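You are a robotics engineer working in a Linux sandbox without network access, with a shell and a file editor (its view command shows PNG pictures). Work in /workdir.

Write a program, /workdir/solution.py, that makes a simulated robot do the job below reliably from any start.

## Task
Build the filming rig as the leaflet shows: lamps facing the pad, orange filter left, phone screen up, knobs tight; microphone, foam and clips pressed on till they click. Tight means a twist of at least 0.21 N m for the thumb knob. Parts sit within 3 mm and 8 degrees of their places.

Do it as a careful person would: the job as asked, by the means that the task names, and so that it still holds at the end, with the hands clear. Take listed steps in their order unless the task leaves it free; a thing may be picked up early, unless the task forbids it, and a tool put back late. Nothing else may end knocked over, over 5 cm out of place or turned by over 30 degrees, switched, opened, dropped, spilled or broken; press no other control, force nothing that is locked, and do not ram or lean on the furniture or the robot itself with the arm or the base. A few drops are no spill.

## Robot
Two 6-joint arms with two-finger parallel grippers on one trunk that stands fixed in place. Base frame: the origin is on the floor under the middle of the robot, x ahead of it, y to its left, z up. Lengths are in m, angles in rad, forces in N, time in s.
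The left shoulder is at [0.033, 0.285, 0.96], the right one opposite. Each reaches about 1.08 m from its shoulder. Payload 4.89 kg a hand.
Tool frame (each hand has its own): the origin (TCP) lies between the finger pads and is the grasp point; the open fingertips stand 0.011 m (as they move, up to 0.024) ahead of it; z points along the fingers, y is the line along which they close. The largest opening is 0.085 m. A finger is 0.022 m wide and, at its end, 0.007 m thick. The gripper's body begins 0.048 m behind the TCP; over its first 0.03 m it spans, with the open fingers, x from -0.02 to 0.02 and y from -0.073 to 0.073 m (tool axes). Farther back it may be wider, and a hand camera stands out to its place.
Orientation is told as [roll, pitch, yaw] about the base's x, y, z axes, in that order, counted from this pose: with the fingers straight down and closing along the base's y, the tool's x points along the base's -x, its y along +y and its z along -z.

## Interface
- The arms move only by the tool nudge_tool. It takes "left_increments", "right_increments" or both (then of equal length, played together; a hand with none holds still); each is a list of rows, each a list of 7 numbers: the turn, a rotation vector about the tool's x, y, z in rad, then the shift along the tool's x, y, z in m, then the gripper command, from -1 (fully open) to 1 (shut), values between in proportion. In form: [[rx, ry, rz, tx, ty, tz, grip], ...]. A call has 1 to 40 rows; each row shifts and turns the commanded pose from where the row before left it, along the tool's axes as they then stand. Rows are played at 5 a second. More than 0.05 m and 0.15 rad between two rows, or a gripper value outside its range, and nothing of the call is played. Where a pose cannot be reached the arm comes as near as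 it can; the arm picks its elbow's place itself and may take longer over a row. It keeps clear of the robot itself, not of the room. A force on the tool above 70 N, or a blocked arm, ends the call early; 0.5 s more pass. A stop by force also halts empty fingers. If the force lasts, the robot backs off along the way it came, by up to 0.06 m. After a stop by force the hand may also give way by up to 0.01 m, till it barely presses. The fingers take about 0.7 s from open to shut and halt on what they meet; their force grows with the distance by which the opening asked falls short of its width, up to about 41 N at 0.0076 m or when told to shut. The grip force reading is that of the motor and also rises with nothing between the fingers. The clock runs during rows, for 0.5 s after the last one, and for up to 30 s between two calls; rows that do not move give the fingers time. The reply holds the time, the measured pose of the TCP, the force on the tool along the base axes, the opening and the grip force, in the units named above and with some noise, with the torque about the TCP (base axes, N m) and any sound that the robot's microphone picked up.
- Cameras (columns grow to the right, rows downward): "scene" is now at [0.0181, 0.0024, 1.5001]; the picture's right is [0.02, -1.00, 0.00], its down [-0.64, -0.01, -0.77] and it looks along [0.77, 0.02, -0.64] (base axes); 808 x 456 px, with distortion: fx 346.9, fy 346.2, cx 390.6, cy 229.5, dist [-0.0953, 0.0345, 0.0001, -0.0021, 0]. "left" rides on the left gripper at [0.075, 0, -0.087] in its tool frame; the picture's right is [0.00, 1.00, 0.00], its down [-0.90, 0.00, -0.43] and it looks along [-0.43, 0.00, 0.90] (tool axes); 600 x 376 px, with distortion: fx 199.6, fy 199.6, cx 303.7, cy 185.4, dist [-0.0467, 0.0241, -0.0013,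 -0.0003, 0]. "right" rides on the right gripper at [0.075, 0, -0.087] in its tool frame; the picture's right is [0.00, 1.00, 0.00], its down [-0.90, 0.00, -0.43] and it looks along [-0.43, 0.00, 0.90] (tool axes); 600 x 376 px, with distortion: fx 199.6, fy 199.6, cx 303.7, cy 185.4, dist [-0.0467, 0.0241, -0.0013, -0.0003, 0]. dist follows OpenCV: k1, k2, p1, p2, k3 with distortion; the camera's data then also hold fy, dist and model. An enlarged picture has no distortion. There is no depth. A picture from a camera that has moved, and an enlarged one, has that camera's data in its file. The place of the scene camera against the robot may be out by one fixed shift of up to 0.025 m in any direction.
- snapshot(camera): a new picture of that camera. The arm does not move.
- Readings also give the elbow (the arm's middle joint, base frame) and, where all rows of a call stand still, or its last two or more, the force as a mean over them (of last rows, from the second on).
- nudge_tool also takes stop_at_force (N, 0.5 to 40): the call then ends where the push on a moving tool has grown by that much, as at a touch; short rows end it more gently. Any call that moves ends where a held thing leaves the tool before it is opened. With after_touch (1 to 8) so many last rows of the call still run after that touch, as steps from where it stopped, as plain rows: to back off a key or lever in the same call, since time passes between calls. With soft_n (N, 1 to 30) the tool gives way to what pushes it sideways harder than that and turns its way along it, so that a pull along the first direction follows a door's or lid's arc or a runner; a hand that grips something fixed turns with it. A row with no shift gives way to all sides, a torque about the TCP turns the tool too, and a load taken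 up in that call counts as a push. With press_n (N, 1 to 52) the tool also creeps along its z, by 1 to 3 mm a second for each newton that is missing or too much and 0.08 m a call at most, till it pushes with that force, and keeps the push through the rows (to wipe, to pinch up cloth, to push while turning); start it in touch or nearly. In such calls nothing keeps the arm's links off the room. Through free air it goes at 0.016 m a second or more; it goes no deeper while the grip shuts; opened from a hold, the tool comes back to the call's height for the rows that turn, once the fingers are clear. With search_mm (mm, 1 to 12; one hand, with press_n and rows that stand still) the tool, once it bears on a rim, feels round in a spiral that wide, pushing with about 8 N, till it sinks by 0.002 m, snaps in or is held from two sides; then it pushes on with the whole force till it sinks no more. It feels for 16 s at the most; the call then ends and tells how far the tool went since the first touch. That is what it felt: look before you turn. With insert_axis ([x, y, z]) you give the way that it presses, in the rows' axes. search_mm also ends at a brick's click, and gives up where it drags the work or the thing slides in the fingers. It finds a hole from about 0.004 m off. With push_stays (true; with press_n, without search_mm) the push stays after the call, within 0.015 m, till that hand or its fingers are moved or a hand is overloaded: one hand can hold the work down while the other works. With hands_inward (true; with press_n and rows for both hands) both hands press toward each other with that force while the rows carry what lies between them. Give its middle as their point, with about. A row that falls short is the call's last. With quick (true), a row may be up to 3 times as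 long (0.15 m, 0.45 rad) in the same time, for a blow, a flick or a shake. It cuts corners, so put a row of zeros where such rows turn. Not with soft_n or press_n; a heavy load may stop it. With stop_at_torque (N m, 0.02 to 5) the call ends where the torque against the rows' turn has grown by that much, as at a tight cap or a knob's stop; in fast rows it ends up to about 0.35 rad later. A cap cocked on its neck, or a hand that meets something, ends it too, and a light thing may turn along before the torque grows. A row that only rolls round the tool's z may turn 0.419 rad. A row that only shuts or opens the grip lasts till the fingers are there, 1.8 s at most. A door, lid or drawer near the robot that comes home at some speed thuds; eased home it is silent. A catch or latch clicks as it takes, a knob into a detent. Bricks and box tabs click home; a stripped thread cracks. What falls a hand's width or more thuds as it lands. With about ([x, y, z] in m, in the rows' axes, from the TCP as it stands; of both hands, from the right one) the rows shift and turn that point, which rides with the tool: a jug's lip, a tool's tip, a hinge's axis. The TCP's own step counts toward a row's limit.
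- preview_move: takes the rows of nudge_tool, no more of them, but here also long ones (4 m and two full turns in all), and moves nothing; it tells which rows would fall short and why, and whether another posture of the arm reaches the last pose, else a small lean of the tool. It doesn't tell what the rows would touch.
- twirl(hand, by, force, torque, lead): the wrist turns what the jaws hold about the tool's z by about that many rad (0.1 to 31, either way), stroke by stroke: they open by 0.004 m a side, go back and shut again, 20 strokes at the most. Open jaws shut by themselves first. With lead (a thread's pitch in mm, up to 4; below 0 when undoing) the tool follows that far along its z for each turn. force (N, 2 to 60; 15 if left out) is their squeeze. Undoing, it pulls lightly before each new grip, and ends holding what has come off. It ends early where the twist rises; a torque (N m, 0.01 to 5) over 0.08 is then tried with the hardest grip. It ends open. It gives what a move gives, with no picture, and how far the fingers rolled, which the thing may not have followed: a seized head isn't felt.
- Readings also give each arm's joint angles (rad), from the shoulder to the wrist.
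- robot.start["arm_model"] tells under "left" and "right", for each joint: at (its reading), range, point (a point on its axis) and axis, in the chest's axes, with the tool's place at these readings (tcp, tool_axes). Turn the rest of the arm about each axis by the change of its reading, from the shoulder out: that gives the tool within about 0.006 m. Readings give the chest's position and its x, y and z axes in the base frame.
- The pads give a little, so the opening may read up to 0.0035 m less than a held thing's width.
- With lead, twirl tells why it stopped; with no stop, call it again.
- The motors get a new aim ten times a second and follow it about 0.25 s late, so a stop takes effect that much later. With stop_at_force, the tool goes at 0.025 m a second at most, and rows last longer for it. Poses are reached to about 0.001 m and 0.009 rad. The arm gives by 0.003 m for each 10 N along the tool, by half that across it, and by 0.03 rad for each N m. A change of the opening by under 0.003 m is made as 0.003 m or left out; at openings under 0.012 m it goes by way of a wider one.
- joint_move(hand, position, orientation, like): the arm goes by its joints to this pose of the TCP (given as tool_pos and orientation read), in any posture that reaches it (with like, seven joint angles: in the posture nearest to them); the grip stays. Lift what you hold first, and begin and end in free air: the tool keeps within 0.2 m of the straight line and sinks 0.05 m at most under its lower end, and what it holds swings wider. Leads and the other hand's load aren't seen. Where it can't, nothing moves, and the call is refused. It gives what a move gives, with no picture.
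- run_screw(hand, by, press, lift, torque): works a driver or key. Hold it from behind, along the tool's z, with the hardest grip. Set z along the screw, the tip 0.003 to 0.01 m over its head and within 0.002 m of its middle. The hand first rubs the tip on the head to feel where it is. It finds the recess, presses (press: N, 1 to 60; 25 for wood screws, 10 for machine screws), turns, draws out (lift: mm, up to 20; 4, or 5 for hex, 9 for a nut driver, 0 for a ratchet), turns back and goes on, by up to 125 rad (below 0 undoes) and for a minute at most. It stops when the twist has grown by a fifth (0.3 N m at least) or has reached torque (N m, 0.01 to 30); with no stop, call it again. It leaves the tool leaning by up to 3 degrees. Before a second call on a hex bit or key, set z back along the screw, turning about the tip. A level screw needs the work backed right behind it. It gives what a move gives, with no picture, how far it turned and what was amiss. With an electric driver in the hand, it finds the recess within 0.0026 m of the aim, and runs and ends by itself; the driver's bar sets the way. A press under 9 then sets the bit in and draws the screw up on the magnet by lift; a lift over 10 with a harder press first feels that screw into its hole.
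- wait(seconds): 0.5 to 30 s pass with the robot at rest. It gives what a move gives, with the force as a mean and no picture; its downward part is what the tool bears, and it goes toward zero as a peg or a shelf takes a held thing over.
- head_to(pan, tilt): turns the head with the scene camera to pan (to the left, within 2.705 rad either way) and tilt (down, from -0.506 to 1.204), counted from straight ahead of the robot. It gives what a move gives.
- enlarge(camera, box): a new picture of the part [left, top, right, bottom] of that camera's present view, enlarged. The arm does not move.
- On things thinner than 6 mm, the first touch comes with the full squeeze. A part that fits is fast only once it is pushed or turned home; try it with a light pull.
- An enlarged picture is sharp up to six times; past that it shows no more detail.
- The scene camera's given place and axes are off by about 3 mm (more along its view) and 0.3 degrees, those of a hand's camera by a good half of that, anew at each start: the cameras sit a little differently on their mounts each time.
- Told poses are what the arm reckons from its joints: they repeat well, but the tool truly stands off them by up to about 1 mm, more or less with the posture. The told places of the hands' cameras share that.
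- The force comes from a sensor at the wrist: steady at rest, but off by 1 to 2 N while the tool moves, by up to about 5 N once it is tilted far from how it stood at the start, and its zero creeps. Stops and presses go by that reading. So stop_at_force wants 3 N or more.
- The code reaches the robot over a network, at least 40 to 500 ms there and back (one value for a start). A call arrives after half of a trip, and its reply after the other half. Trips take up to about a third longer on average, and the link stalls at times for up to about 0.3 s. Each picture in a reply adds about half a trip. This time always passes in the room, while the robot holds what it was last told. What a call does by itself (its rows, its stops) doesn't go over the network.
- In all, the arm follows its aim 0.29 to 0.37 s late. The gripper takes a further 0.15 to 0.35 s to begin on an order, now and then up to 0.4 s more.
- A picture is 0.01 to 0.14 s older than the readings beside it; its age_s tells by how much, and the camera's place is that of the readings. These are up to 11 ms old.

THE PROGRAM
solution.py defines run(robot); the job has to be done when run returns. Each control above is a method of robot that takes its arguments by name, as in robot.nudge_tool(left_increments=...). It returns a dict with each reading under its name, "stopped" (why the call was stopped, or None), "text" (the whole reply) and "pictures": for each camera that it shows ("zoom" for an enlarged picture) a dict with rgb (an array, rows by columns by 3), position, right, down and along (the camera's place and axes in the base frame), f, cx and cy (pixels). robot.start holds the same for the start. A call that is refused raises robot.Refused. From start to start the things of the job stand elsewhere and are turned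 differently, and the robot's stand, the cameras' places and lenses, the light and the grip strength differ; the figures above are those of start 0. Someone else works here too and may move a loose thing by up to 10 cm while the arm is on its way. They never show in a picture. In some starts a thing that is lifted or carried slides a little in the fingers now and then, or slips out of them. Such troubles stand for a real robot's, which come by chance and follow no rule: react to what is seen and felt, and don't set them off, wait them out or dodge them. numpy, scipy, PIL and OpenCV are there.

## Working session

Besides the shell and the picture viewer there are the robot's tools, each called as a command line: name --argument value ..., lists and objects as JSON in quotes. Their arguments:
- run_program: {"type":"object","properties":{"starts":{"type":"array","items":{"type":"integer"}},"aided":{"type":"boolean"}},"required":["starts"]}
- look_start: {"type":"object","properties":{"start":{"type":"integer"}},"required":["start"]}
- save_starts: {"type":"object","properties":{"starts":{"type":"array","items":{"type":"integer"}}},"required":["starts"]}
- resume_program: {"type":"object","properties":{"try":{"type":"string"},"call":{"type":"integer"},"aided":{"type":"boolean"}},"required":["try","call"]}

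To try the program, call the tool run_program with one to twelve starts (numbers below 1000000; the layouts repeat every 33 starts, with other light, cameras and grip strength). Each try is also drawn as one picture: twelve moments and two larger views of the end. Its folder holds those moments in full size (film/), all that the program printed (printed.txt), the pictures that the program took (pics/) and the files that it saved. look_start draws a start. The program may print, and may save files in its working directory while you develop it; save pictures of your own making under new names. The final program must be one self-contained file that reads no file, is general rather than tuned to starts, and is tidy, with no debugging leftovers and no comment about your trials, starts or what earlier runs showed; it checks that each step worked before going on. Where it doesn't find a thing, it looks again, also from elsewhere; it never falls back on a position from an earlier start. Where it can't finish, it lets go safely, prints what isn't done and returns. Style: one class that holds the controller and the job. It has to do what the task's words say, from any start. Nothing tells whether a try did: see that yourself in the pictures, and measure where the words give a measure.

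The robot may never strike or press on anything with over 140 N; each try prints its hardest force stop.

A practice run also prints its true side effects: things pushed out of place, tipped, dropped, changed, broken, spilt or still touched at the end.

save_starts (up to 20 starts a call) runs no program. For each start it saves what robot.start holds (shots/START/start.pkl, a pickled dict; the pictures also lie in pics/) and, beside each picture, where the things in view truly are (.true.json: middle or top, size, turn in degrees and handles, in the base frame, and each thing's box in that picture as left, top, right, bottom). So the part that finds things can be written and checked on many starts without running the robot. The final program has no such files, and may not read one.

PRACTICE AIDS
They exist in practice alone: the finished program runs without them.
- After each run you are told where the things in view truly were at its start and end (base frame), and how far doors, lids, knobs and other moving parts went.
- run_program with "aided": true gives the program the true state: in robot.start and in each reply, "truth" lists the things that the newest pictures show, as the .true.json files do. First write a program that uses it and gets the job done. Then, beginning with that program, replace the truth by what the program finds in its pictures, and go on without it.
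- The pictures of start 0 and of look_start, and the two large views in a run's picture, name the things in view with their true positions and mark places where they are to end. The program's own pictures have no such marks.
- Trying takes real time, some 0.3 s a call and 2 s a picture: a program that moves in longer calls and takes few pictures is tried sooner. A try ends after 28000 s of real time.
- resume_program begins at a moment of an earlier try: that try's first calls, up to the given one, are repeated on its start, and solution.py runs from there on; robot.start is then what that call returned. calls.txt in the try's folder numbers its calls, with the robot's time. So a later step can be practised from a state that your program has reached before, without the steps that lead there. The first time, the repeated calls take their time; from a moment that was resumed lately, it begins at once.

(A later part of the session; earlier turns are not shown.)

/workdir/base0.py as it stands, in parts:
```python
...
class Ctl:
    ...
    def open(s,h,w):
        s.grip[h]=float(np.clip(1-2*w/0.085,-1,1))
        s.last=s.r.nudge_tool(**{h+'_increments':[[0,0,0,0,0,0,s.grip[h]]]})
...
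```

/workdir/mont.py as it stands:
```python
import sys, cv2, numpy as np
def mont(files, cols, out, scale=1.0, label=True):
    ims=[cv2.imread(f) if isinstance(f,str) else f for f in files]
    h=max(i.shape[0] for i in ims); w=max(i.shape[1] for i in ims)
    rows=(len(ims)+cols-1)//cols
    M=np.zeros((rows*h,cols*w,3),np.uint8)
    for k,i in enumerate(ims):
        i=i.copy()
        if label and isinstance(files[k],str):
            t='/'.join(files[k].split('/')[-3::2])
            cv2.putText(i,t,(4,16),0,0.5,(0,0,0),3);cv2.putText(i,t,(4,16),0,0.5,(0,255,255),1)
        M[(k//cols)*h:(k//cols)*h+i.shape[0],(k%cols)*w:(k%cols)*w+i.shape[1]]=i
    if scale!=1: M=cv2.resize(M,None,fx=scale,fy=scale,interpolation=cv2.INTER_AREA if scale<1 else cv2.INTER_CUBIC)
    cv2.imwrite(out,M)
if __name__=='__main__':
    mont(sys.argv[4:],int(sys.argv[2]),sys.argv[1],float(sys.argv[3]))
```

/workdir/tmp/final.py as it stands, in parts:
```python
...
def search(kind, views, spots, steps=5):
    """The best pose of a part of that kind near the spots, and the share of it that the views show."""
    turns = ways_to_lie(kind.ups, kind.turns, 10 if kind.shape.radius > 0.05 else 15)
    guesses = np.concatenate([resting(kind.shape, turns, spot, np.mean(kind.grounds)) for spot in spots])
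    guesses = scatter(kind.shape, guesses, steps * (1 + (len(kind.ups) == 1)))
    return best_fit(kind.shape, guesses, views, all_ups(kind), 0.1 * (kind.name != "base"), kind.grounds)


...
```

View /workdir/tmp/m.png

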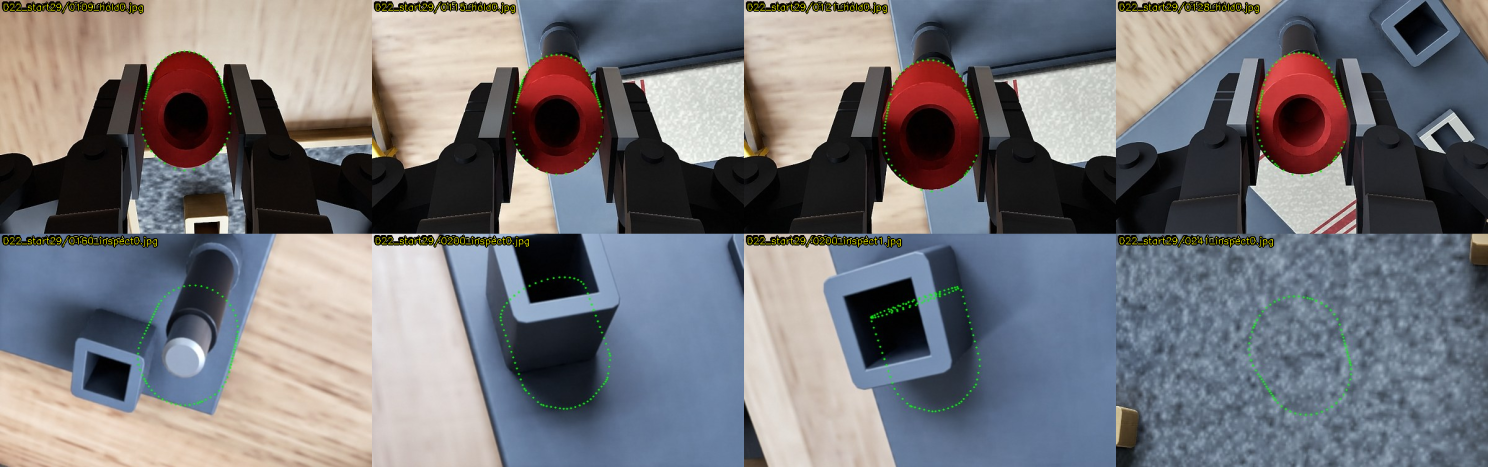

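```bash
cd /workdir; grep -h "inspect" logs/022*.log | cut -c11-120 | awk '{print}' | sed -E 's/ d \[.*//' | awk '{k=$2; if($2=="orange"||$2=="blue")k="filter"; print}' | python -c "
import sys,re,collections
D=collections.defaultdict(list)
for l in sys.stdin:
    m=re.search(r'inspect (.*) support (\S+) of \[(.*?)\] \[(.*?)(\]|$)',l)
    if m and m[4].split(): D[m[1]].append('%s/%.2f'%(m[2],max(map(float,m[4].split()))))
for k,v in D.items(): print(k,' '.join(v))
"; ls runs/022_start29/ov/*inspect0.jpg | head -3; python mont.py tmp/m.png 2 1.2 runs/022_start29/ov/0101_inspect*.jpg runs/022_start29/ov/010[0-9]_inspect*.jpg 2>/dev/null || python mont.py tmp/m.png 2 1.2 runs/022_start29/ov/0{09,10}*_inspect*.jpg
```

```text
pad 0.89/0.81 0.92/0.82 0.99/0.91 0.99/0.90 0.96/0.76 0.89/0.79
microphone 0.85/0.70 0.93/0.78 0.99/0.86 0.94/0.81 0.94/0.81 0.71/0.41 1.00/0.80 0.92/0.31 0.50/0.22 0.70/0.40 0.70/0.23 0.55/0.27 0.92/0.80
foam 1.00/1.00 1.00/1.00 0.99/0.99 0.76/0.71 0.21/0.00 0.15/0.00 0.58/0.00 0.33/0.00 0.57/0.38 0.51/0.35 0.83/0.79 0.59/0.38 0.59/0.40 1.00/1.00
lamp 0.92/0.74 0.90/0.76 0.96/0.80 0.96/0.76 0.88/0.71 0.92/0.78 0.93/0.78 0.82/0.64 0.96/0.82 0.25/0.00 0.50/0.27 0.92/0.58 0.97/0.80 0.80/0.60
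battery 0.92/0.80 0.99/0.94 0.82/0.70 0.92/0.86 0.99/0.90 0.98/0.90 0.85/0.71 0.87/0.71 0.89/0.80 0.96/0.94 0.96/0.88 1.00/0.85 0.93/0.78 0.97/0.89 0.90/0.79
blue filter 0.94/0.81 0.98/0.81 0.99/0.79 0.97/0.80 0.78/0.65 0.88/0.70
orange filter 0.81/0.64 0.98/0.81 0.96/0.75 0.52/0.00 0.36/0.00 0.75/0.42 0.56/0.10 0.54/0.00 0.40/0.00 0.77/0.36 0.65/0.19 0.69/0.21 0.88/0.68 0.85/0.59 0.86/0.55 0.79/0.37 0.85/0.63 0.98/0.82
upright 0.94/0.70 0.91/0.63 0.90/0.60 0.90/0.66 0.91/0.68 0.90/0.63 0.93/0.68 0.86/0.60 0.89/0.62
bridge 0.84/0.78 0.89/0.86 0.88/0.80 0.85/0.81 0.92/0.85
knob 0.99/0.79 0.98/0.86 0.97/0.87 0.78/0.57 0.96/0.83 0.99/0.88 0.96/0.86 0.97/0.90 0.86/0.69
phone 0.91/0.87 0.90/0.81 0.82/0.61 0.85/0.58 0.76/0.54 0.79/0.59 0.91/0.58 0.78/0.56 0.81/0.61 0.82/0.53 0.85/0.80 0.76/0.71
clip 0.92/0.89 0.77/0.64 0.93/0.87 0.75/0.65 0.79/0.74 0.99/0.95 0.86/0.79 0.98/0.92
runs/022_start29/ov/0042_inspect0.jpg
runs/022_start29/ov/0066_inspect0.jpg
runs/022_start29/ov/0098_inspect0.jpg[ WARN:0@0.017] global loadsave.cpp:275 findDecoder imread_('runs/022_start29/ov/010*_inspect*.jpg'): can't open/read file: check file path/integrity
Traceback (most recent call last):
  File "/workdir/mont.py", line 16, in <module>
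    mont(sys.argv[4:],int(sys.argv[2]),sys.argv[1],float(sys.argv[3]))
    ~~~~^^^^^^^^^^^^^^^^^^^^^^^^^^^^^^^^^^^^^^^^^^^^^^^^^^^^^^^^^^^^^^
  File "/workdir/mont.py", line 4, in mont
    h=max(i.shape[0] for i in ims); w=max(i.shape[1] for i in ims)
  File "/workdir/mont.py", line 4, in <genexpr>
    h=max(i.shape[0] for i in ims); w=max(i.shape[1] for i in ims)
          ^^^^^^^
AttributeError: 'NoneType' object has no attribute 'shape'
```

```bash
cd /workdir; grep "inspect foam" logs/022_start29.log | head -1; python mont.py tmp/m.png 2 1.1 runs/022_start29/ov/0098_inspect*.jpg; python - <<'E'
import json,glob
for s in range(33):
    out=[]
    for c in ('scene','left','right'):
        for t in json.load(open(f'shots/{s}/pics/000_{c}.true.json'))['things']:
            if t.get('tilt',0)>15 and (t['name'],t['tilt']) not in out: out.append((t['name'],t['tilt']))
    if out: print(s,[(a.split()[0][:4]+a.split()[-1][:4],int(b)) for a,b in out])
E
```

```text
  98   283 inspect foam support 0.76 of [0.76 0.72] [0.71 0.65] d [-0.2 -2.5 -0.8] r [-0.3  0.   0. ] at [ 916. -459.  769.] up [0.08 0.36 0.93] low 747.2
0 [('lampbatt', 90), ('phonclip', 148)]
1 [('lampbatt', 99)]
2 [('foamwind', 90)]
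3 [('lampbatt', 90)]
4 [('shoelamp', 90), ('foamwind', 21)]
6 [('lampbatt', 90), ('foamwind', 90)]
7 [('shoelamp', 90), ('lampbatt', 90)]
8 [('phonbrid', 16)]
9 [('lampbatt', 90), ('foamwind', 20)]
10 [('shoelamp', 90), ('foamwind', 22)]
11 [('shoelamp', 90), ('lampbatt', 90)]
14 [('lampbatt', 90), ('phonclip', 90)]
17 [('lampbatt', 90), ('phonclip', 90)]
18 [('lampbatt', 90)]
19 [('shoelamp', 90), ('lampbatt', 90)]
20 [('foamwind', 90)]
21 [('lampbatt', 90)]
22 [('lampbatt', 90), ('foamwind', 20)]
23 [('shoelamp', 90), ('foamwind', 90)]
26 [('lampbatt', 90), ('foamwind', 90)]
28 [('lampbatt', 90)]
29 [('foamwind', 157)]
30 [('lampbatt', 90), ('phonclip', 90)]
31 [('lampbatt', 90), ('foamwind', 19), ('phonclip', 90)]
```

View /workdir/tmp/m.png

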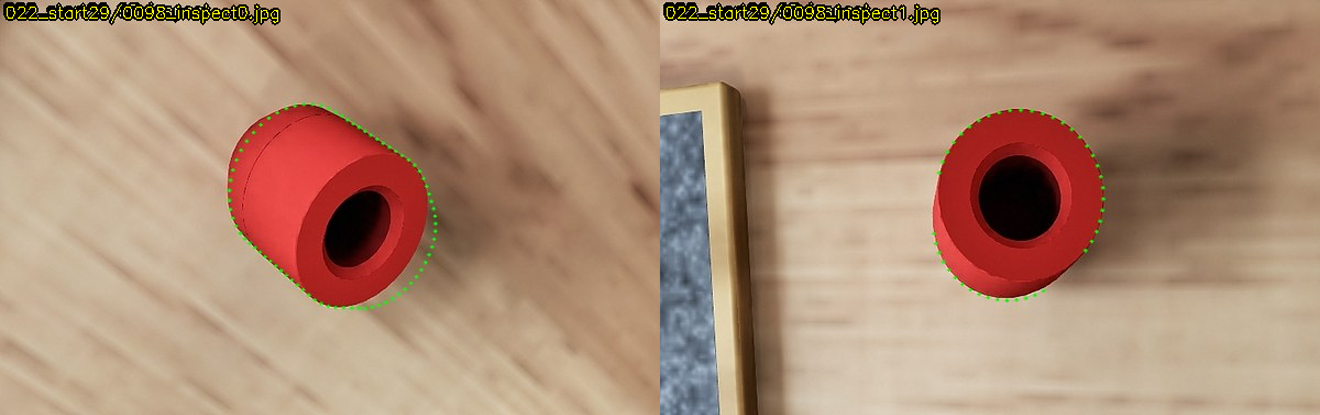

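```bash
cd /workdir; grep -v "settle\|recheck\|  play" logs/022_start11.log | awk '$1>=178 && $1<=194 || $1>=405 && $1<=440' | cut -c1-150; python mont.py tmp/m.png 4 0.62 runs/022_start26/ov/029*_hold0.jpg runs/022_start11/ov/04[12]*_hold0.jpg runs/022_start11/ov/041*_host*.jpg  runs/022_start11/ov/018*_ho[ls]*.jpg; ls runs/022_start11/ov/ | awk -F_ '$1>=178 && $1<=194' | grep jpg | tr '\n' ' '
```

```text
 181   451   peek spread 0.76
 181   451 host base 2 support 0.99 d [-0.98 -1.49 -0.26] r [-0.04  0.02  0.02] lean [-0.   -0.13]
 183   453 hold [0.94 0.94] d [-0.2 -0.1  0.2] r [ 0.2 -0.2  0.1] open 40.0
 194   475 IN short 17.8 off [-0.7 17.8  3.6] r [ 0.9  0.4 -0.3] F [2.6 0.1 0.7]
 407   958 pick upright right gap 39.7 support 0.77 d [ 0.9  0.9 -0. ] r [-0.1  0.1 -0.1]
 412   968 hold [0.93 0.86 0.9  0.9  0.91 0.91] d [ 1.3 -0.2  0.7] r [0.4 0.4 0. ] open 20.0
 416   975   peek spread 0.75
 416   975 host base 2 support 0.85 d [ 1.36 -0.5  -0.13] r [-0.01 -0.17  0.11] lean [-0.08  0.35]
 418   977 hold [0.98 0.91 0.91 0.92 0.92 0.88] d [ 0.6 -0.2  0.4] r [0.2 0.5 0. ] open 20.0
 425   991 IN short 28.6 off [ 0.   0.2 28.6] r [0.1 0.1 0. ] F [0.4 1.  1. ]
 426  1008 IN searched short 27.0 off [ 1.8  1.  27. ] r [ 0.4  0.1 -0.9] F [-0.4  0.5  6.8]
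 431  1014   peek spread 0.75
 431  1014 host base 2 support 0.97 d [-0.48 -0.02  1.01] r [-0.06 -0.22  0.23] lean [-0.3  0.4]
 433  1016 hold [0.99 0.92 0.92 0.94 0.91 0.76] d [ 0.4 -0.1 -0. ] r [ 0.1  0.9 -0. ] open 20.0
 439  1028 IN short 26.2 off [ 0.4  0.1 26.2] r [-0.2  0.1 -0.2] F [-0.3  0.7  1. ]
 440  1046 IN searched short 24.4 off [ 0.3  3.1 24.4] r [ 0.1  0.7 -0.9] F [-1.1  1.   6.8]
0181_host0.jpg 0181_host1.jpg 0183_hold0.jpg 
```

View /workdir/tmp/m.png

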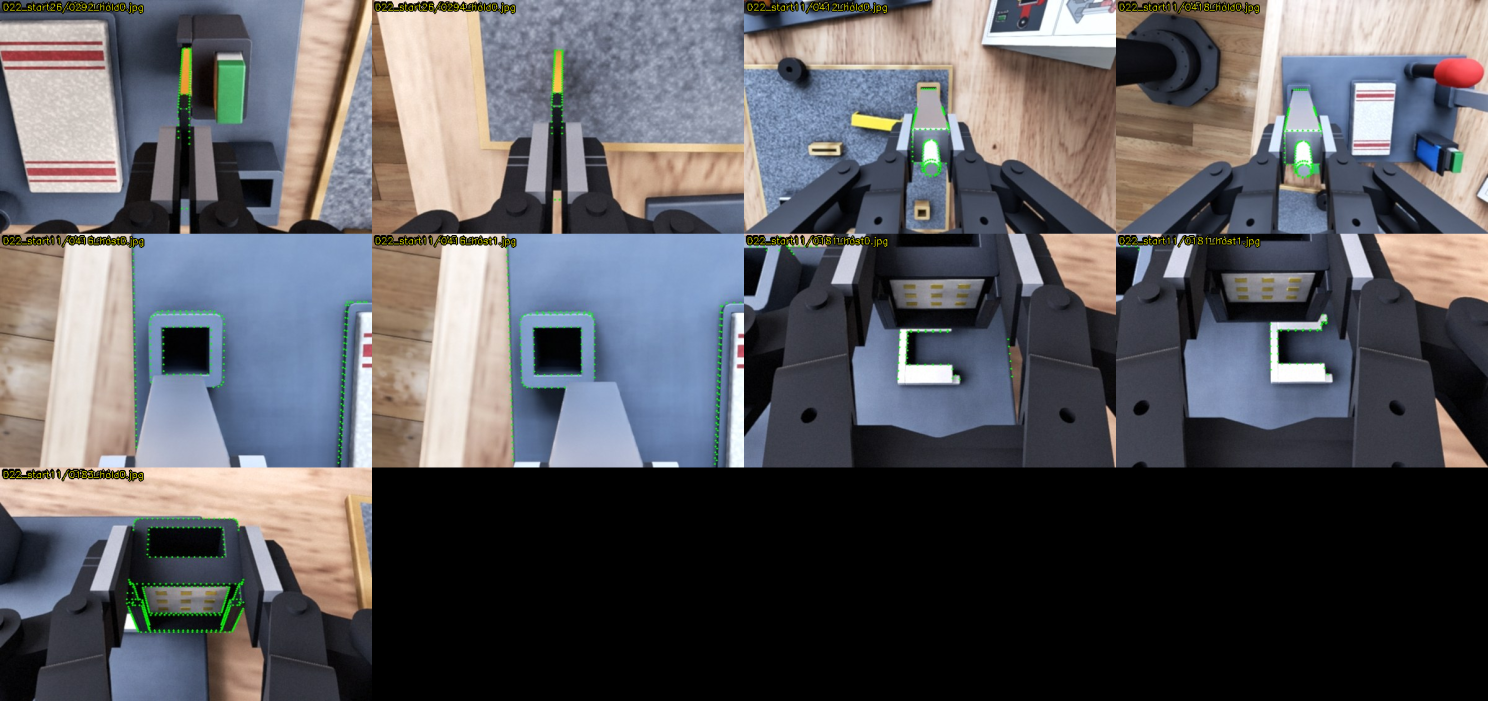

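```bash
cd /workdir; grep -v "settle\|recheck\|  play\|RESULT\|stock\|shares" logs/022_start11.log | awk '$1>=441 && $1<=560' | cut -c1-130; cat tmp/rec.py | head -40; cat tmp/holds.py | head -30
```

```text
 443  1049 hold [0.92 0.85 0.84 0.91 0.83 0.87] d [-0.5 -0.2 -0.2] r [ 0.3 -0.3  0. ] open 20.0
 449  1061 IN short 25.1 off [-0.   0.1 25.1] r [0.1 0.  0.3] F [0.2 0.8 0.5]
 450  1079 IN searched short 23.5 off [-0.   1.9 23.5] r [-0.3 -0.4  0.3] F [-0.6  0.7  6.7]
 453  1082 hold [0.95 0.88 0.86 0.9  0.88 0.9 ] d [ 0.1  0.2 -0.1] r [-0.3  0.6 -0. ] open 20.0
 457  1091 IN short 23.2 off [-0.9  0.3 23.2] r [ 0.1  0.3 -0.3] F [0.2 1.2 0.4]
 458  1108 IN searched short 21.8 off [ 0.3  0.7 21.8] r [ 0.9 -0.2  0. ] F [-0.1  1.4  6.7]
 463  1115   peek spread 0.75
 463  1115 host base 2 support 0.96 d [-0.03  0.13  0.12] r [ 0.01 -0.13 -0.04] lean [-0.43  0.39]
 465  1117 hold [0.95 0.88 0.88 0.89 0.91 0.89] d [-0.1 -0.  -0.2] r [0.1 0.2 0. ] open 20.0
 469  1126 IN short 22.6 off [ 0.2  0.4 22.6] r [ 0.2  0.  -0.1] F [-0.1  0.7  0.7]
 470  1144 IN searched short 20.9 off [ 0.6  0.6 20.9] r [0.8 0.6 0.5] F [-0.9  1.   6.7]
 473  1147 hold [0.92 0.84 0.84 0.92 0.74 0.89] d [-0.5 -0.2 -4.9] r [ 0.3 -1.9 -0. ] open 20.0
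 475  1149 hold [0.99 0.92 0.92 0.92 0.91 0.91] d [ 0.1  0.  -0.2] r [-0. -0. -0.] open 20.0
 478  1156 IN short 26.1 off [-0.  -0.4 26.1] r [-0.3  0.   0.1] F [0.4 0.7 0.7]
 479  1173 IN searched short 24.9 off [-0.2  1.3 24.9] r [-0.4 -0.1 -0.8] F [-0.2  0.3  6.8]
 482  1181 hold [0.91 0.84 0.86 0.87 0.87 0.79] d [-0.4  0.2 -0.3] r [-0.5  0.1 -0.1] open 20.0
 484  1188 PUT off [-0.5  0.4 -1.7] r [0.1 0.1 0.1] F [0.1 0.3 2.5]
 486  1192 TROUBLE it does not go in
 486  1192 ==== checkpoint upright real 710 cpu 94
 490  1199 inspect upright support 0.91 of [0.91 0.91] [0.68 0.68] d [2.4 0.4 1.4] r [-0.   0.1  0.1] at [ 639. -455.  826.] up [-
 490  1199 PLAN left upright 0.34 right 1 tilt [0.23 0.58] w 19.70
 493  1205 pick upright right gap 39.7 support 0.92 d [ 0.4 -0.8  0. ] r [ 0.  -0.4 -0.1]
 499  1216 hold [0.9  0.83 0.83 0.81 0.84 0.77] d [ 0.  -0.2  0.1] r [ 0.4 -0.1 -0. ] open 20.0
 503  1226   peek spread 0.67
 503  1226 host base 2 support 0.93 d [ 0.41  0.08 -0.58] r [ 0.03  0.01 -0.01] lean [-0.42  0.36]
 505  1228 hold [0.92 0.85 0.9  0.92 0.91 0.85] d [1.2 0.2 1. ] r [-0.3 -0.5 -0. ] open 20.0
 517  1251 IN short 29.3 off [ 0.4 -0.3 29.3] r [ 0.  -0.1 -0.1] F [0.9 0.8 0.1]
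 518  1268 IN searched short 28.1 off [-0.2 -1.6 28.1] r [ 0.1 -0.4  0.2] F [-0.   0.6  6.8]
 523  1275   peek spread 0.67
 523  1275 host base 2 support 0.88 d [-0.22  0.15 -0.32] r [-0.01 -0.03  0.02] lean [-0.45  0.37]
 525  1278 hold [0.93 0.86 0.9  0.86 0.9  0.92] d [-0.9 -0.1  0.2] r [ 0.1 -0.5  0. ] open 20.0
 529  1286 IN short 28.4 off [-0.  -0.  28.4] r [-0.3  0.2 -0.2] F [1.  0.4 0.2]
 530  1293 IN searched short -1.3 off [-2.   4.  -1.3] r [ 0.8  1.  -0.2] F [0.3 0.  5.1]
 533  1296 ==== checkpoint bridge real 761 cpu 98
 538  1311 inspect bridge support 0.89 of [0.88 0.89] [0.85 0.86] d [ 0.2 -0.5 -2.6] r [-2.9  0.3 -0.1] at [840. 464. 760.] up [0.
 538  1311 PLAN bridge 0.72 left 1 tilt [9.54 0.43] w 62.80
 541  1319 pick bridge left gap 82.8 support 0.89 d [0.1 0.5 0.1] r [-0.  -0.1 -0. ]
 547  1331 hold [0.9  0.83 0.84 0.86 0.84 0.77] d [ 0.4  0.1 -0.2] r [-0.  -0.1 -0.3] open 63.2
 551  1340   peek spread 0.46
 551  1340 host upright 2 support 0.63 d [-0.81 -1.49 -0.04] r [-0.11 -0.07 -0.  ] lean [ 0.39 -1.35]
 555  1347   peek spread 0.54
 555  1347 host upright 2 support 0.75 d [-0.49 -1.53 -0.77] r [-0.04 -0.07  0.1 ] lean [-0.76  0.13]
 557  1351 hold [0.86 0.79 0.8  0.57 0.59 0.63] d [0.  0.1 0. ] r [ 0.  -0.2 -0.1] open 63.2
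 559  1359 IN short -2.8 off [ 0.3  0.3 -2.8] r [ 0.2 -0.4 -0.2] F [-0.4  1.   0.5]
"""recorded overlay views with their kinds"""
import sys; sys.path.insert(0,'/workdir')
from dev import *
import re
SH=part_shapes(); FX=fixture_shapes()
def kind_of(s):
    for k in sorted(SH,key=len,reverse=True):
        if k in s: return k
def records(run,tags):
    out=[]; held=None; hand=None
    for l in open(f'/workdir/logs/{run}.log'):
        m=re.match(r'\s*(\d+)\s+\d+ +(\w+) (.*)',l)
        if not m: continue
        n,tag,rest=int(m[1]),m[2],m[3]
        if tag=='PLAN': held=kind_of(rest[:16])
        if tag=='play': hand=rest.split()[0]
        t={'RESULT':'result'}.get(tag,tag)
        if t in tags:
            f=f'/workdir/runs/{run}/ov/{n:04d}_{t}.pkl'
            k='base' if t=='base' else held if t=='hold' else kind_of(rest[:16])
            if os.path.exists(f): out.append(Record(n=n,tag=t,kind=k,held=held,file=f,hand=hand,line=rest,run=run))
    return out
def views_of(r):
    vs,Ts=pickle.load(open(r.file,'rb')); out=[]
    for v in vs:
        bl=list(zip([FX['finger'],FX['finger'],FX['palm'],SH.get(r.held)],v['blockers']))
        w=make_view(dict(rgb=cv2.imdecode(v['rgb'],1),f=v['f'],cx=v['centre'][0]+.5,cy=v['centre'][1]+.5),v['pose'],bl); w.tool=v['tool']; out.append(w)
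    return out,Ts
from rec import *
def ov(v,items,label):
    im=np.ascontiguousarray(v.rgb[...,::-1])
    for (sh,T),c in zip(items,((0,255,0),(255,0,255),(0,255,255))):
        i=visible_edges(sh,T,v)
        for u,w in project(v,place(T,sh.edge[i]))[0]: cv2.circle(im,(int(u*8),int(w*8)),9,c,-1,cv2.LINE_AA,3)
    cv2.putText(im,label,(3,16),0,.55,(0,0,0),3); cv2.putText(im,label,(3,16),0,.55,(0,255,255))
    return im
def sheet(ims,cols,out='/workdir/tmp/m.jpg',scale=1):
    ims=ims+[0*ims[0]]*(-len(ims)%cols)
    cv2.imwrite(out,cv2.resize(np.vstack([np.hstack(ims[i:i+cols]) for i in range(0,len(ims),cols)]),None,fx=scale,fy=scale,interpolation=cv2.INTER_AREA),[1,88])
if __name__=='__main__':
  ims=[]
  for run in ('020_start1','020_start7','020_start26','020_start2','019_start15'):
    for r in records(run,['hold']):
        d=np.array(re.search(r'd \[(.*?)\]',r.line)[1].split(),float); q=np.array(re.search(r' r \[(.*?)\]',r.line)[1].split(),float)
        if np.abs(d).max()<2.5 and np.abs(q).max()<3: continue
        V,T=views_of(r); v=V[0]; sh=SH[r.kind]; H=inv(v.tool)@T[0]
        R0=rot(-np.radians(q))@H[:3,:3]; N=v.tool@pose(place(H,sh.middle)-d*MM-R0@sh.middle,R0)
        print(run,r.n,r.kind,r.line[:90]); ims.append(ov(v,[(sh,N),(sh,T[0])],'%s %d %s'%(run[4:],r.n,r.kind)))
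  sheet(ims[:12],3)
```

```bash
cd /workdir && wc -l src/*.py && cat src/a_geom.py src/b_shapes.py
```

```text
   192 src/a_geom.py
    88 src/b_shapes.py
   202 src/c_vision.py
   130 src/d_arm.py
   254 src/e_find.py
   151 src/f_kinds.py
   443 src/m_class.py
    87 src/n_plan.py
   481 src/o_act.py
  2028 total
"""Builds the overhead filming rig of the leaflet with two arms.

Parts are found by matching solid models to the pictures of the hand cameras. Grips and paths are
planned against those models, tumbled parts are stood up by regripping, every part is measured
in the hand before it is fitted, and every step is checked by feel and by sight.
Shapes are given in mm, everything else is in m and rad. Poses are 4 x 4 matrices.
"""
from itertools import islice, product
from types import SimpleNamespace as Record

import cv2
import numpy as np
from scipy.spatial import ConvexHull, cKDTree
from scipy.spatial.transform import Rotation

MM = 0.001
X, Y, Z = np.eye(3)
DOWN = np.diag([-1.0, 1.0, -1.0])
TABLE, MAT = 0.74, 0.748
TONES = ("red", "orange", "yellow", "green", "blue", "white", "dark", "black", "hole", "slate", "felt", "brass", "steel")


# ---------------------------------------------------------------- poses

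def rot(vector):
    return Rotation.from_rotvec(vector).as_matrix()


def rotvec(matrix):
    return Rotation.from_matrix(matrix).as_rotvec()


def pose(position=(0, 0, 0), turn=None):
    T = np.eye(4)
    T[:3, 3] = position
    if turn is not None:
        T[:3, :3] = turn
    return T


def inv(T):
    out = np.zeros(np.shape(T))
    out[..., :3, :3] = np.swapaxes(T[..., :3, :3], -1, -2)
    out[..., :3, 3] = -np.einsum("...ji,...j->...i", T[..., :3, :3], T[..., :3, 3])
    out[..., 3, 3] = 1
    return out


def place(T, points):
    """Points carried by one pose or by a stack of poses."""
    points = np.asarray(points, float)
    if points.ndim == 1:
        return T[..., :3, :3] @ points + T[..., :3, 3]
    return points @ np.swapaxes(T[..., :3, :3], -1, -2) + T[..., None, :3, 3]


def shifted(T, offset):
    out = np.array(T)
    out[..., :3, 3] += offset
    return out


def unit(v):
    return v / np.maximum(np.linalg.norm(v, axis=-1, keepdims=True), 1e-12)


def angle(a, b):
    return np.arccos(np.clip(np.sum(unit(a) * unit(b), -1), -1, 1))


def turn_onto(a, b):
    """The smallest rotation that takes direction a to direction b."""
    axis = np.cross(a, b)
    if np.linalg.norm(axis) < 1e-9:
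        axis = np.cross(a, X if abs(a[0]) < 0.9 else Y)
    return rot(unit(axis) * angle(a, b))


# ---------------------------------------------------------------- solid models

def box(xs, ys, zs, tone, radius=0.0, pillow=False):
    """A block whose upright edges may be rounded; a pillow is rounded on all edges."""
    if pillow:
        layers = [(radius * (1 - np.cos(a)), radius * (1 - np.sin(a))) for a in np.radians([0, 30, 60, 90])]
        return np.vstack([box((xs[0] + i, xs[1] - i), (ys[0] + i, ys[1] - i), (zs[0] + j, zs[1] - j), tone,
                              radius - 0.9 * i)[0] for i, j in layers]), tone
    if radius:
        outline = [(cx + radius * np.cos(a), cy + radius * np.sin(a))
                   for k, (cx, cy) in enumerate([(xs[1] - radius, ys[1] - radius), (xs[0] + radius, ys[1] - radius),
                                                 (xs[0] + radius, ys[0] + radius), (xs[1] - radius, ys[0] + radius)])
                   for a in (k + np.array([0, 1 / 3, 2 / 3, 1])) * np.pi / 2]
    else:
        outline = [(x, y) for x in xs for y in ys]
    return np.array([(x, y, z) for x, y in outline for z in zs]) * MM, tone


def lathe(profile, tone, at=(0, 0)):
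    """A convex body of revolution from (radius, z) pairs."""
    turns = np.arange(24) * np.pi / 12
    return np.array([(at[0] + r * np.cos(a), at[1] + r * np.sin(a), z) for r, z in profile for a in turns]) * MM, tone


def panel(xs, ys, zs, normal, tone):
    """A rectangular opening or marking on a face; one of the three ranges is a single number."""
    spans = [np.broadcast_to(s, 2) for s in (xs, ys, zs)]
    a, b = [k for k in range(3) if not normal[k]]
    corners = np.tile([float(s[0]) for s in spans], (4, 1))
    corners[[1, 2], a], corners[[2, 3], b] = spans[a][1], spans[b][1]
    return corners * MM, normal, tone


def disc(radius, z, normal, tone, at=(0, 0)):
    """A round opening or marking on a level face."""
    return lathe([(radius, z)], tone, at)[0], normal, tone


def both(width):
    return -width, width


def span(a, b):
    return min(a, b), max(a, b)


def depths(shape, points):
    """How far each point lies outside of each solid of the shape (below zero: inside)."""
    return np.maximum.reduceat(points @ shape.planes[:, :3].T + shape.planes[:, 3], shape.first, axis=-1)


def hidden(shape, points, eye, shrink=0.25 * MM):
    """Which points have the shape between them and the eye."""
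    a = points @ shape.planes[:, :3].T + shape.planes[:, 3] + shrink
    b = (eye - points) @ shape.planes[:, :3].T
    t = -a / np.where(np.abs(b) < 1e-12, 1e-12, b)
    enter = np.maximum.reduceat(np.where(b < -1e-12, t, 0), shape.first, axis=1)
    leave = np.minimum.reduceat(np.where(b < -1e-12, 1, t), shape.first, axis=1)
    return (np.maximum(enter, 0) < np.minimum(leave, 1)).any(1)


def along_edge(a, b, pitch):
    count = max(1, round(np.linalg.norm(b - a) / pitch))
    return a + (b - a) * (np.arange(count)[:, None] + 0.5) / count


def make_shape(solids, marks=(), pitch=2.0):
    """Planes, edge samples and coloured surface samples of a union of convex solids."""
    pitch *= MM
    hulls = [ConvexHull(points) for points, _ in solids]
    planes = [np.unique(hull.equations.round(7) + 0.0, axis=0) for hull in hulls]
    shape = Record(planes=np.vstack(planes), first=np.cumsum([0] + [len(p) for p in planes[:-1]]),
                   solids=[points for points, _ in solids], tones=[tone for _, tone in solids], pitch=pitch, aspects={})
    shape.corners = np.vstack(shape.solids)
    shape.low, shape.high = shape.corners.min(0), shape.corners.max(0)
    shape.middle = (shape.low + shape.high) / 2
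    shape.radius = np.linalg.norm(shape.corners - shape.middle, axis=1).max()
    tones = np.array(shape.tones)
    random = np.random.default_rng(0)
    edges, skin = [], []
    for k, hull in enumerate(hulls):
        normals = hull.equations[:, :3]
        for i, corners in enumerate(hull.points[hull.simplices]):
            area = np.linalg.norm(np.cross(corners[1] - corners[0], corners[2] - corners[0])) / 2
            count = int(area / (1.5 * pitch) ** 2 + random.random())
            skin += [(p, normals[i], tones[k]) for p in random.dirichlet([1, 1, 1], count) @ corners]
            for j, other in enumerate(hull.neighbors[i]):
                n1, n2 = normals[i], normals[other]
                if other < i or n1 @ n2 > 0.9999:
                    continue
                a, b = np.delete(corners, j, 0)
                if np.linalg.norm(b - a) < 0.45 * pitch * random.random():
                    continue
                points = along_edge(a, b, pitch)
                on1, on2 = unit(n1 * (n1 @ n2) - n2), unit(n2 * (n1 @ n2) - n1)
                over1, over2, beyond = (depths(shape, points + 0.1 * MM * v) < 0 for v in (n1 + on1, n2 + on2, n1 + n2))
                for p, c1, c2, c3 in zip(points, over1, over2, beyond):
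                    flush = c1.any() != c2.any() and not c3.any()
                    if c1.any() and c2.any() or flush and tones[(c1 | c2).argmax()] <= tones[k]:
                        continue
                    face1, face2 = (n2 if c1.any() else n1), (n1 if c2.any() else n2)
                    edges.append((p, p, unit(b - a), face1, face2, n1 @ n2 < 0.75, 0.5 if c3.any() else 1.0))
    skin = [s for s in skin if depths(shape, s[0] + 0.1 * MM * s[1]).min() > 0]
    for outline, normal, tone in marks:
        middle = outline.mean(0)
        for a, b in zip(outline, np.roll(outline, -1, 0)):
            edges += [(p, p + 1.5 * MM * normal, unit(b - a), normal, normal, True, 1.0) for p in along_edge(a, b, pitch)]
        outward = np.cross(np.roll(outline, -1, 0) - outline, normal)
        outward *= np.sign(np.sum(outward * (outline - middle), 1))[:, None]
        skin = [(p, n, tone if n @ normal > 0.9 and abs((p - middle) @ normal) < 2 * MM
                 and (np.sum((p - outline) * outward, 1) < 0).all() else old) for p, n, old in skin]
    shape.edge, shape.probe, shape.tangent, shape.face1, shape.face2, shape.sharp, shape.weight = map(np.array, zip(*edges))
    shape.skin, shape.skin_normal, shape.skin_tone = map(np.array, zip(*[(p, n, TONES.index(t)) for p, n, t in skin]))
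    return shape


# Places on the base, whose x runs to the rig's right and y to its back.
PAD_AT, RING_AT, SHOE_AT, SOCKET_AT = (0, -10), (55, 64.3), (85, -50), (110, 30)


def part_shapes():
    """The parts, each with z up as it stands in the rig and its origin under its middle."""
    sides = (-1, 1)
    base = [box(both(134.8), both(84.9), (0, 8), "slate", 2), lathe([(11, 8), (11, 25)], "slate", RING_AT)]
    base_marks = [disc(7.8, 25, Z, "slate", RING_AT), disc(6.4, 23.6, Z, "hole", RING_AT)]
    for s in sides:
        shoe, socket = SHOE_AT[0] * s, SOCKET_AT[0] * s
        base += [box(span(29.85 * s, 33.85 * s), (-69.9, 49.9), (8, 12), "slate"),
                 box(both(29.85), span(PAD_AT[1] + 56.1 * s, PAD_AT[1] + 59.9 * s), (8, 12), "slate"),
                 box((socket - 15.85, socket + 15.85), (14.15, 45.85), (8, 39.5), "slate", 3),
                 box((shoe - 13.55, shoe + 13.55), (-39.8, -36.7), (8, 14.7), "steel")]
        base_marks.append(panel((socket - 10.3, socket + 10.3), (19.7, 40.3), 39, Z, "hole"))
        for t in sides:
            base += [box(span(shoe + 10.5 * t, shoe + 13.55 * t), (-62.2, -39.8), (8, 12.5), "steel"),
                     box(span(shoe + 6.75 * t, shoe + 13.55 * t), (-59.2, -39.8), (12.5, 14.7), "steel")]

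    lamp = [box((-16, 10), both(19.85), (9.2, 49), "dark", 2), box(both(6), both(6), (3.1, 9.2), "dark"),
            box(both(10), both(10), (0, 3.1), "steel", 2), box((10, 16.3), both(19.85), (9.2, 12), "dark")]
    lamp += [box((10, 16.3), span(18.1 * s, 19.85 * s), (12, 49), "dark") for s in sides]
    lamp += [box((14.3, 16.3), span(15.1 * s, 18.1 * s), (12, 46), "dark") for s in sides]
    lamp_marks = [panel((-12.1, 0.05), both(14), 49, Z, "hole"), panel(10, both(15.2), (14.7, 46.3), X, "white")]

    bridge = [box(span(56 * s, 65 * s), both(31.4), (0, 7.5), "red") for s in sides]
    for s in sides:
        bridge += [box(span(65 * s, 124.4 * s), both(13), (0, 7.5), "red", 3),
                   box(both(56), span(21 * s, 31.4 * s), (0, 7.5), "red"),
                   box(span(63.2 * s, 65.9 * s), both(31.4), (7.5, 12.3), "red")]
        for t in sides:
            bridge += [box(span(18.1 * s, 63.2 * s), span(28.7 * t, 31.4 * t), (7.5, 12.3), "red"),
                       box(span(31 * s, 49 * s), span(31.4 * t, 35.9 * t), (0, 3.3), "red")]
    bridge_marks = [disc(4.6, z, n, "hole", (SOCKET_AT[0] * s, 0)) for s in sides for z, n in ((7.5, Z), (0, -Z))]

    def gel(tone):
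        return make_shape([box(both(1.55), both(17.45), (0, 42.6), tone), box(both(1.55), both(17.45), (42.6, 52), "black")])

    return {
        "base": make_shape(base, base_marks, 3),
        "pad": make_shape([box(both(29.1), both(55.2), (0, 13), "white", 2.5, True)],
                          [panel(both(27), span(a * s, b * s), 13, Z, "red")
                           for s in sides for a, b in ((30.1, 31.8), (35, 40.9), (44, 45.9))], 3),
        "microphone": make_shape([lathe([(5, 0), (6, 1), (6, 15)], "steel"), lathe([(8.9, 15), (8.9, 70)], "black"),
                                  lathe([(7.1, 70), (7.1, 85.8), (5.4, 87.6)], "steel")]),
        "foam": make_shape([lathe([(15, 0), (15, 24), (12, 30), (6, 34)], "red")], [disc(9, 0, -Z, "red")]),
        "lamp": make_shape(lamp, lamp_marks),
        "battery": make_shape([box(both(5.4), both(13.35), (0, 31.2), "white"),
                               box(both(5.4), both(13.35), (31.2, 37.8), "green")]),
        "orange filter": gel("orange"),
        "blue filter": gel("blue"),
        "upright": make_shape([box(both(9.85), both(9.85), (0, 149.7), "steel"),
                               lathe([(4, 149.7), (4, 170.6), (3, 171.6)], "steel")], pitch=3),
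        "bridge": make_shape(bridge, bridge_marks, 3),
        "knob": make_shape([lathe([(8, 0), (8, 6.5)], "dark"), lathe([(15.9, 6.5), (15.9, 18.5)], "dark")],
                           [disc(4.2, 18.5, Z, "hole")]),
        "phone": make_shape([box(both(62.5), both(28), (0, 9), "steel", 2.5, True)],
                            [panel(both(59.8), both(25.6), 9, Z, "black")], 3),
        "clip": make_shape([box(both(8), both(35.5), (14.2, 18), "yellow")]
                           + [box(both(8), span(32.3 * s, 35.5 * s), (0, 14.2), "yellow") for s in sides]),
    }


def fixture_shapes():
    """The parts of a hand that its camera sees, and what else stands on the table."""
    outline = [(s * (5.95 + 5 * np.cos(a)), 6 + 5 * np.sin(a)) for s in (-1, 1) for a in np.radians([0, 30, 60, 90])]
    outline += [(-10.95, -26.35), (10.95, -26.35)]
    tips = [(np.array([(x, s * y, z) for x, z in outline for y in ys]) * MM, tone)
            for s in (-1, 1) for ys, tone in (((42.6, 44.1), "black"), ((44.1, 49.2), "steel"))]

    def stand(x, y, length, width, height):
        return box((x - length / 2, x + length / 2), (y - width / 2, y + width / 2), (8, 8 + height), "brass")

    def tray(side, stands):
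        stands += [stand(120, 100 * side, 33, 33, 16), stand(-35, 15 * side, 45, 15, 12)]
        return make_shape([box(both(155), both(140), (0, 8), "brass")] + stands, [panel(both(150), both(135), 8, Z, "felt")], 5)

    wedge = np.array([(x, y, z) for x, z in ((0, 0), (60, 129), (125, 269), (200, 0)) for y in range(-300, 301, 100)]) * MM
    finger = [(np.array([(x, y, z - 11) for x, z in outline for y in (0, 7)]) * MM, "black"),
              box(both(7.5), (7, 14), (-45, -8), "black"), box(both(19.5), (1, 30), (-75, -38), "black")]
    return {"finger": make_shape(finger, pitch=5), "palm": make_shape([box(both(20), both(38), (-130, -48), "black")], pitch=10),
            "arm": make_shape([box((-110, 400), both(110), (-450, 40), "black")], pitch=50),
            "fingertips": make_shape(tips, pitch=1), "leaflet": make_shape([(wedge, "white")], pitch=10),
            "left tray": tray(-1, [stand(x, 100, 12, 18, 10) for x in (-95, 95)]),
            "right tray": tray(1, [stand(110, -90, 26, 26, 14)] + [stand(x, -90, 12, 36, 8) for x in (-90, -10)])}
```

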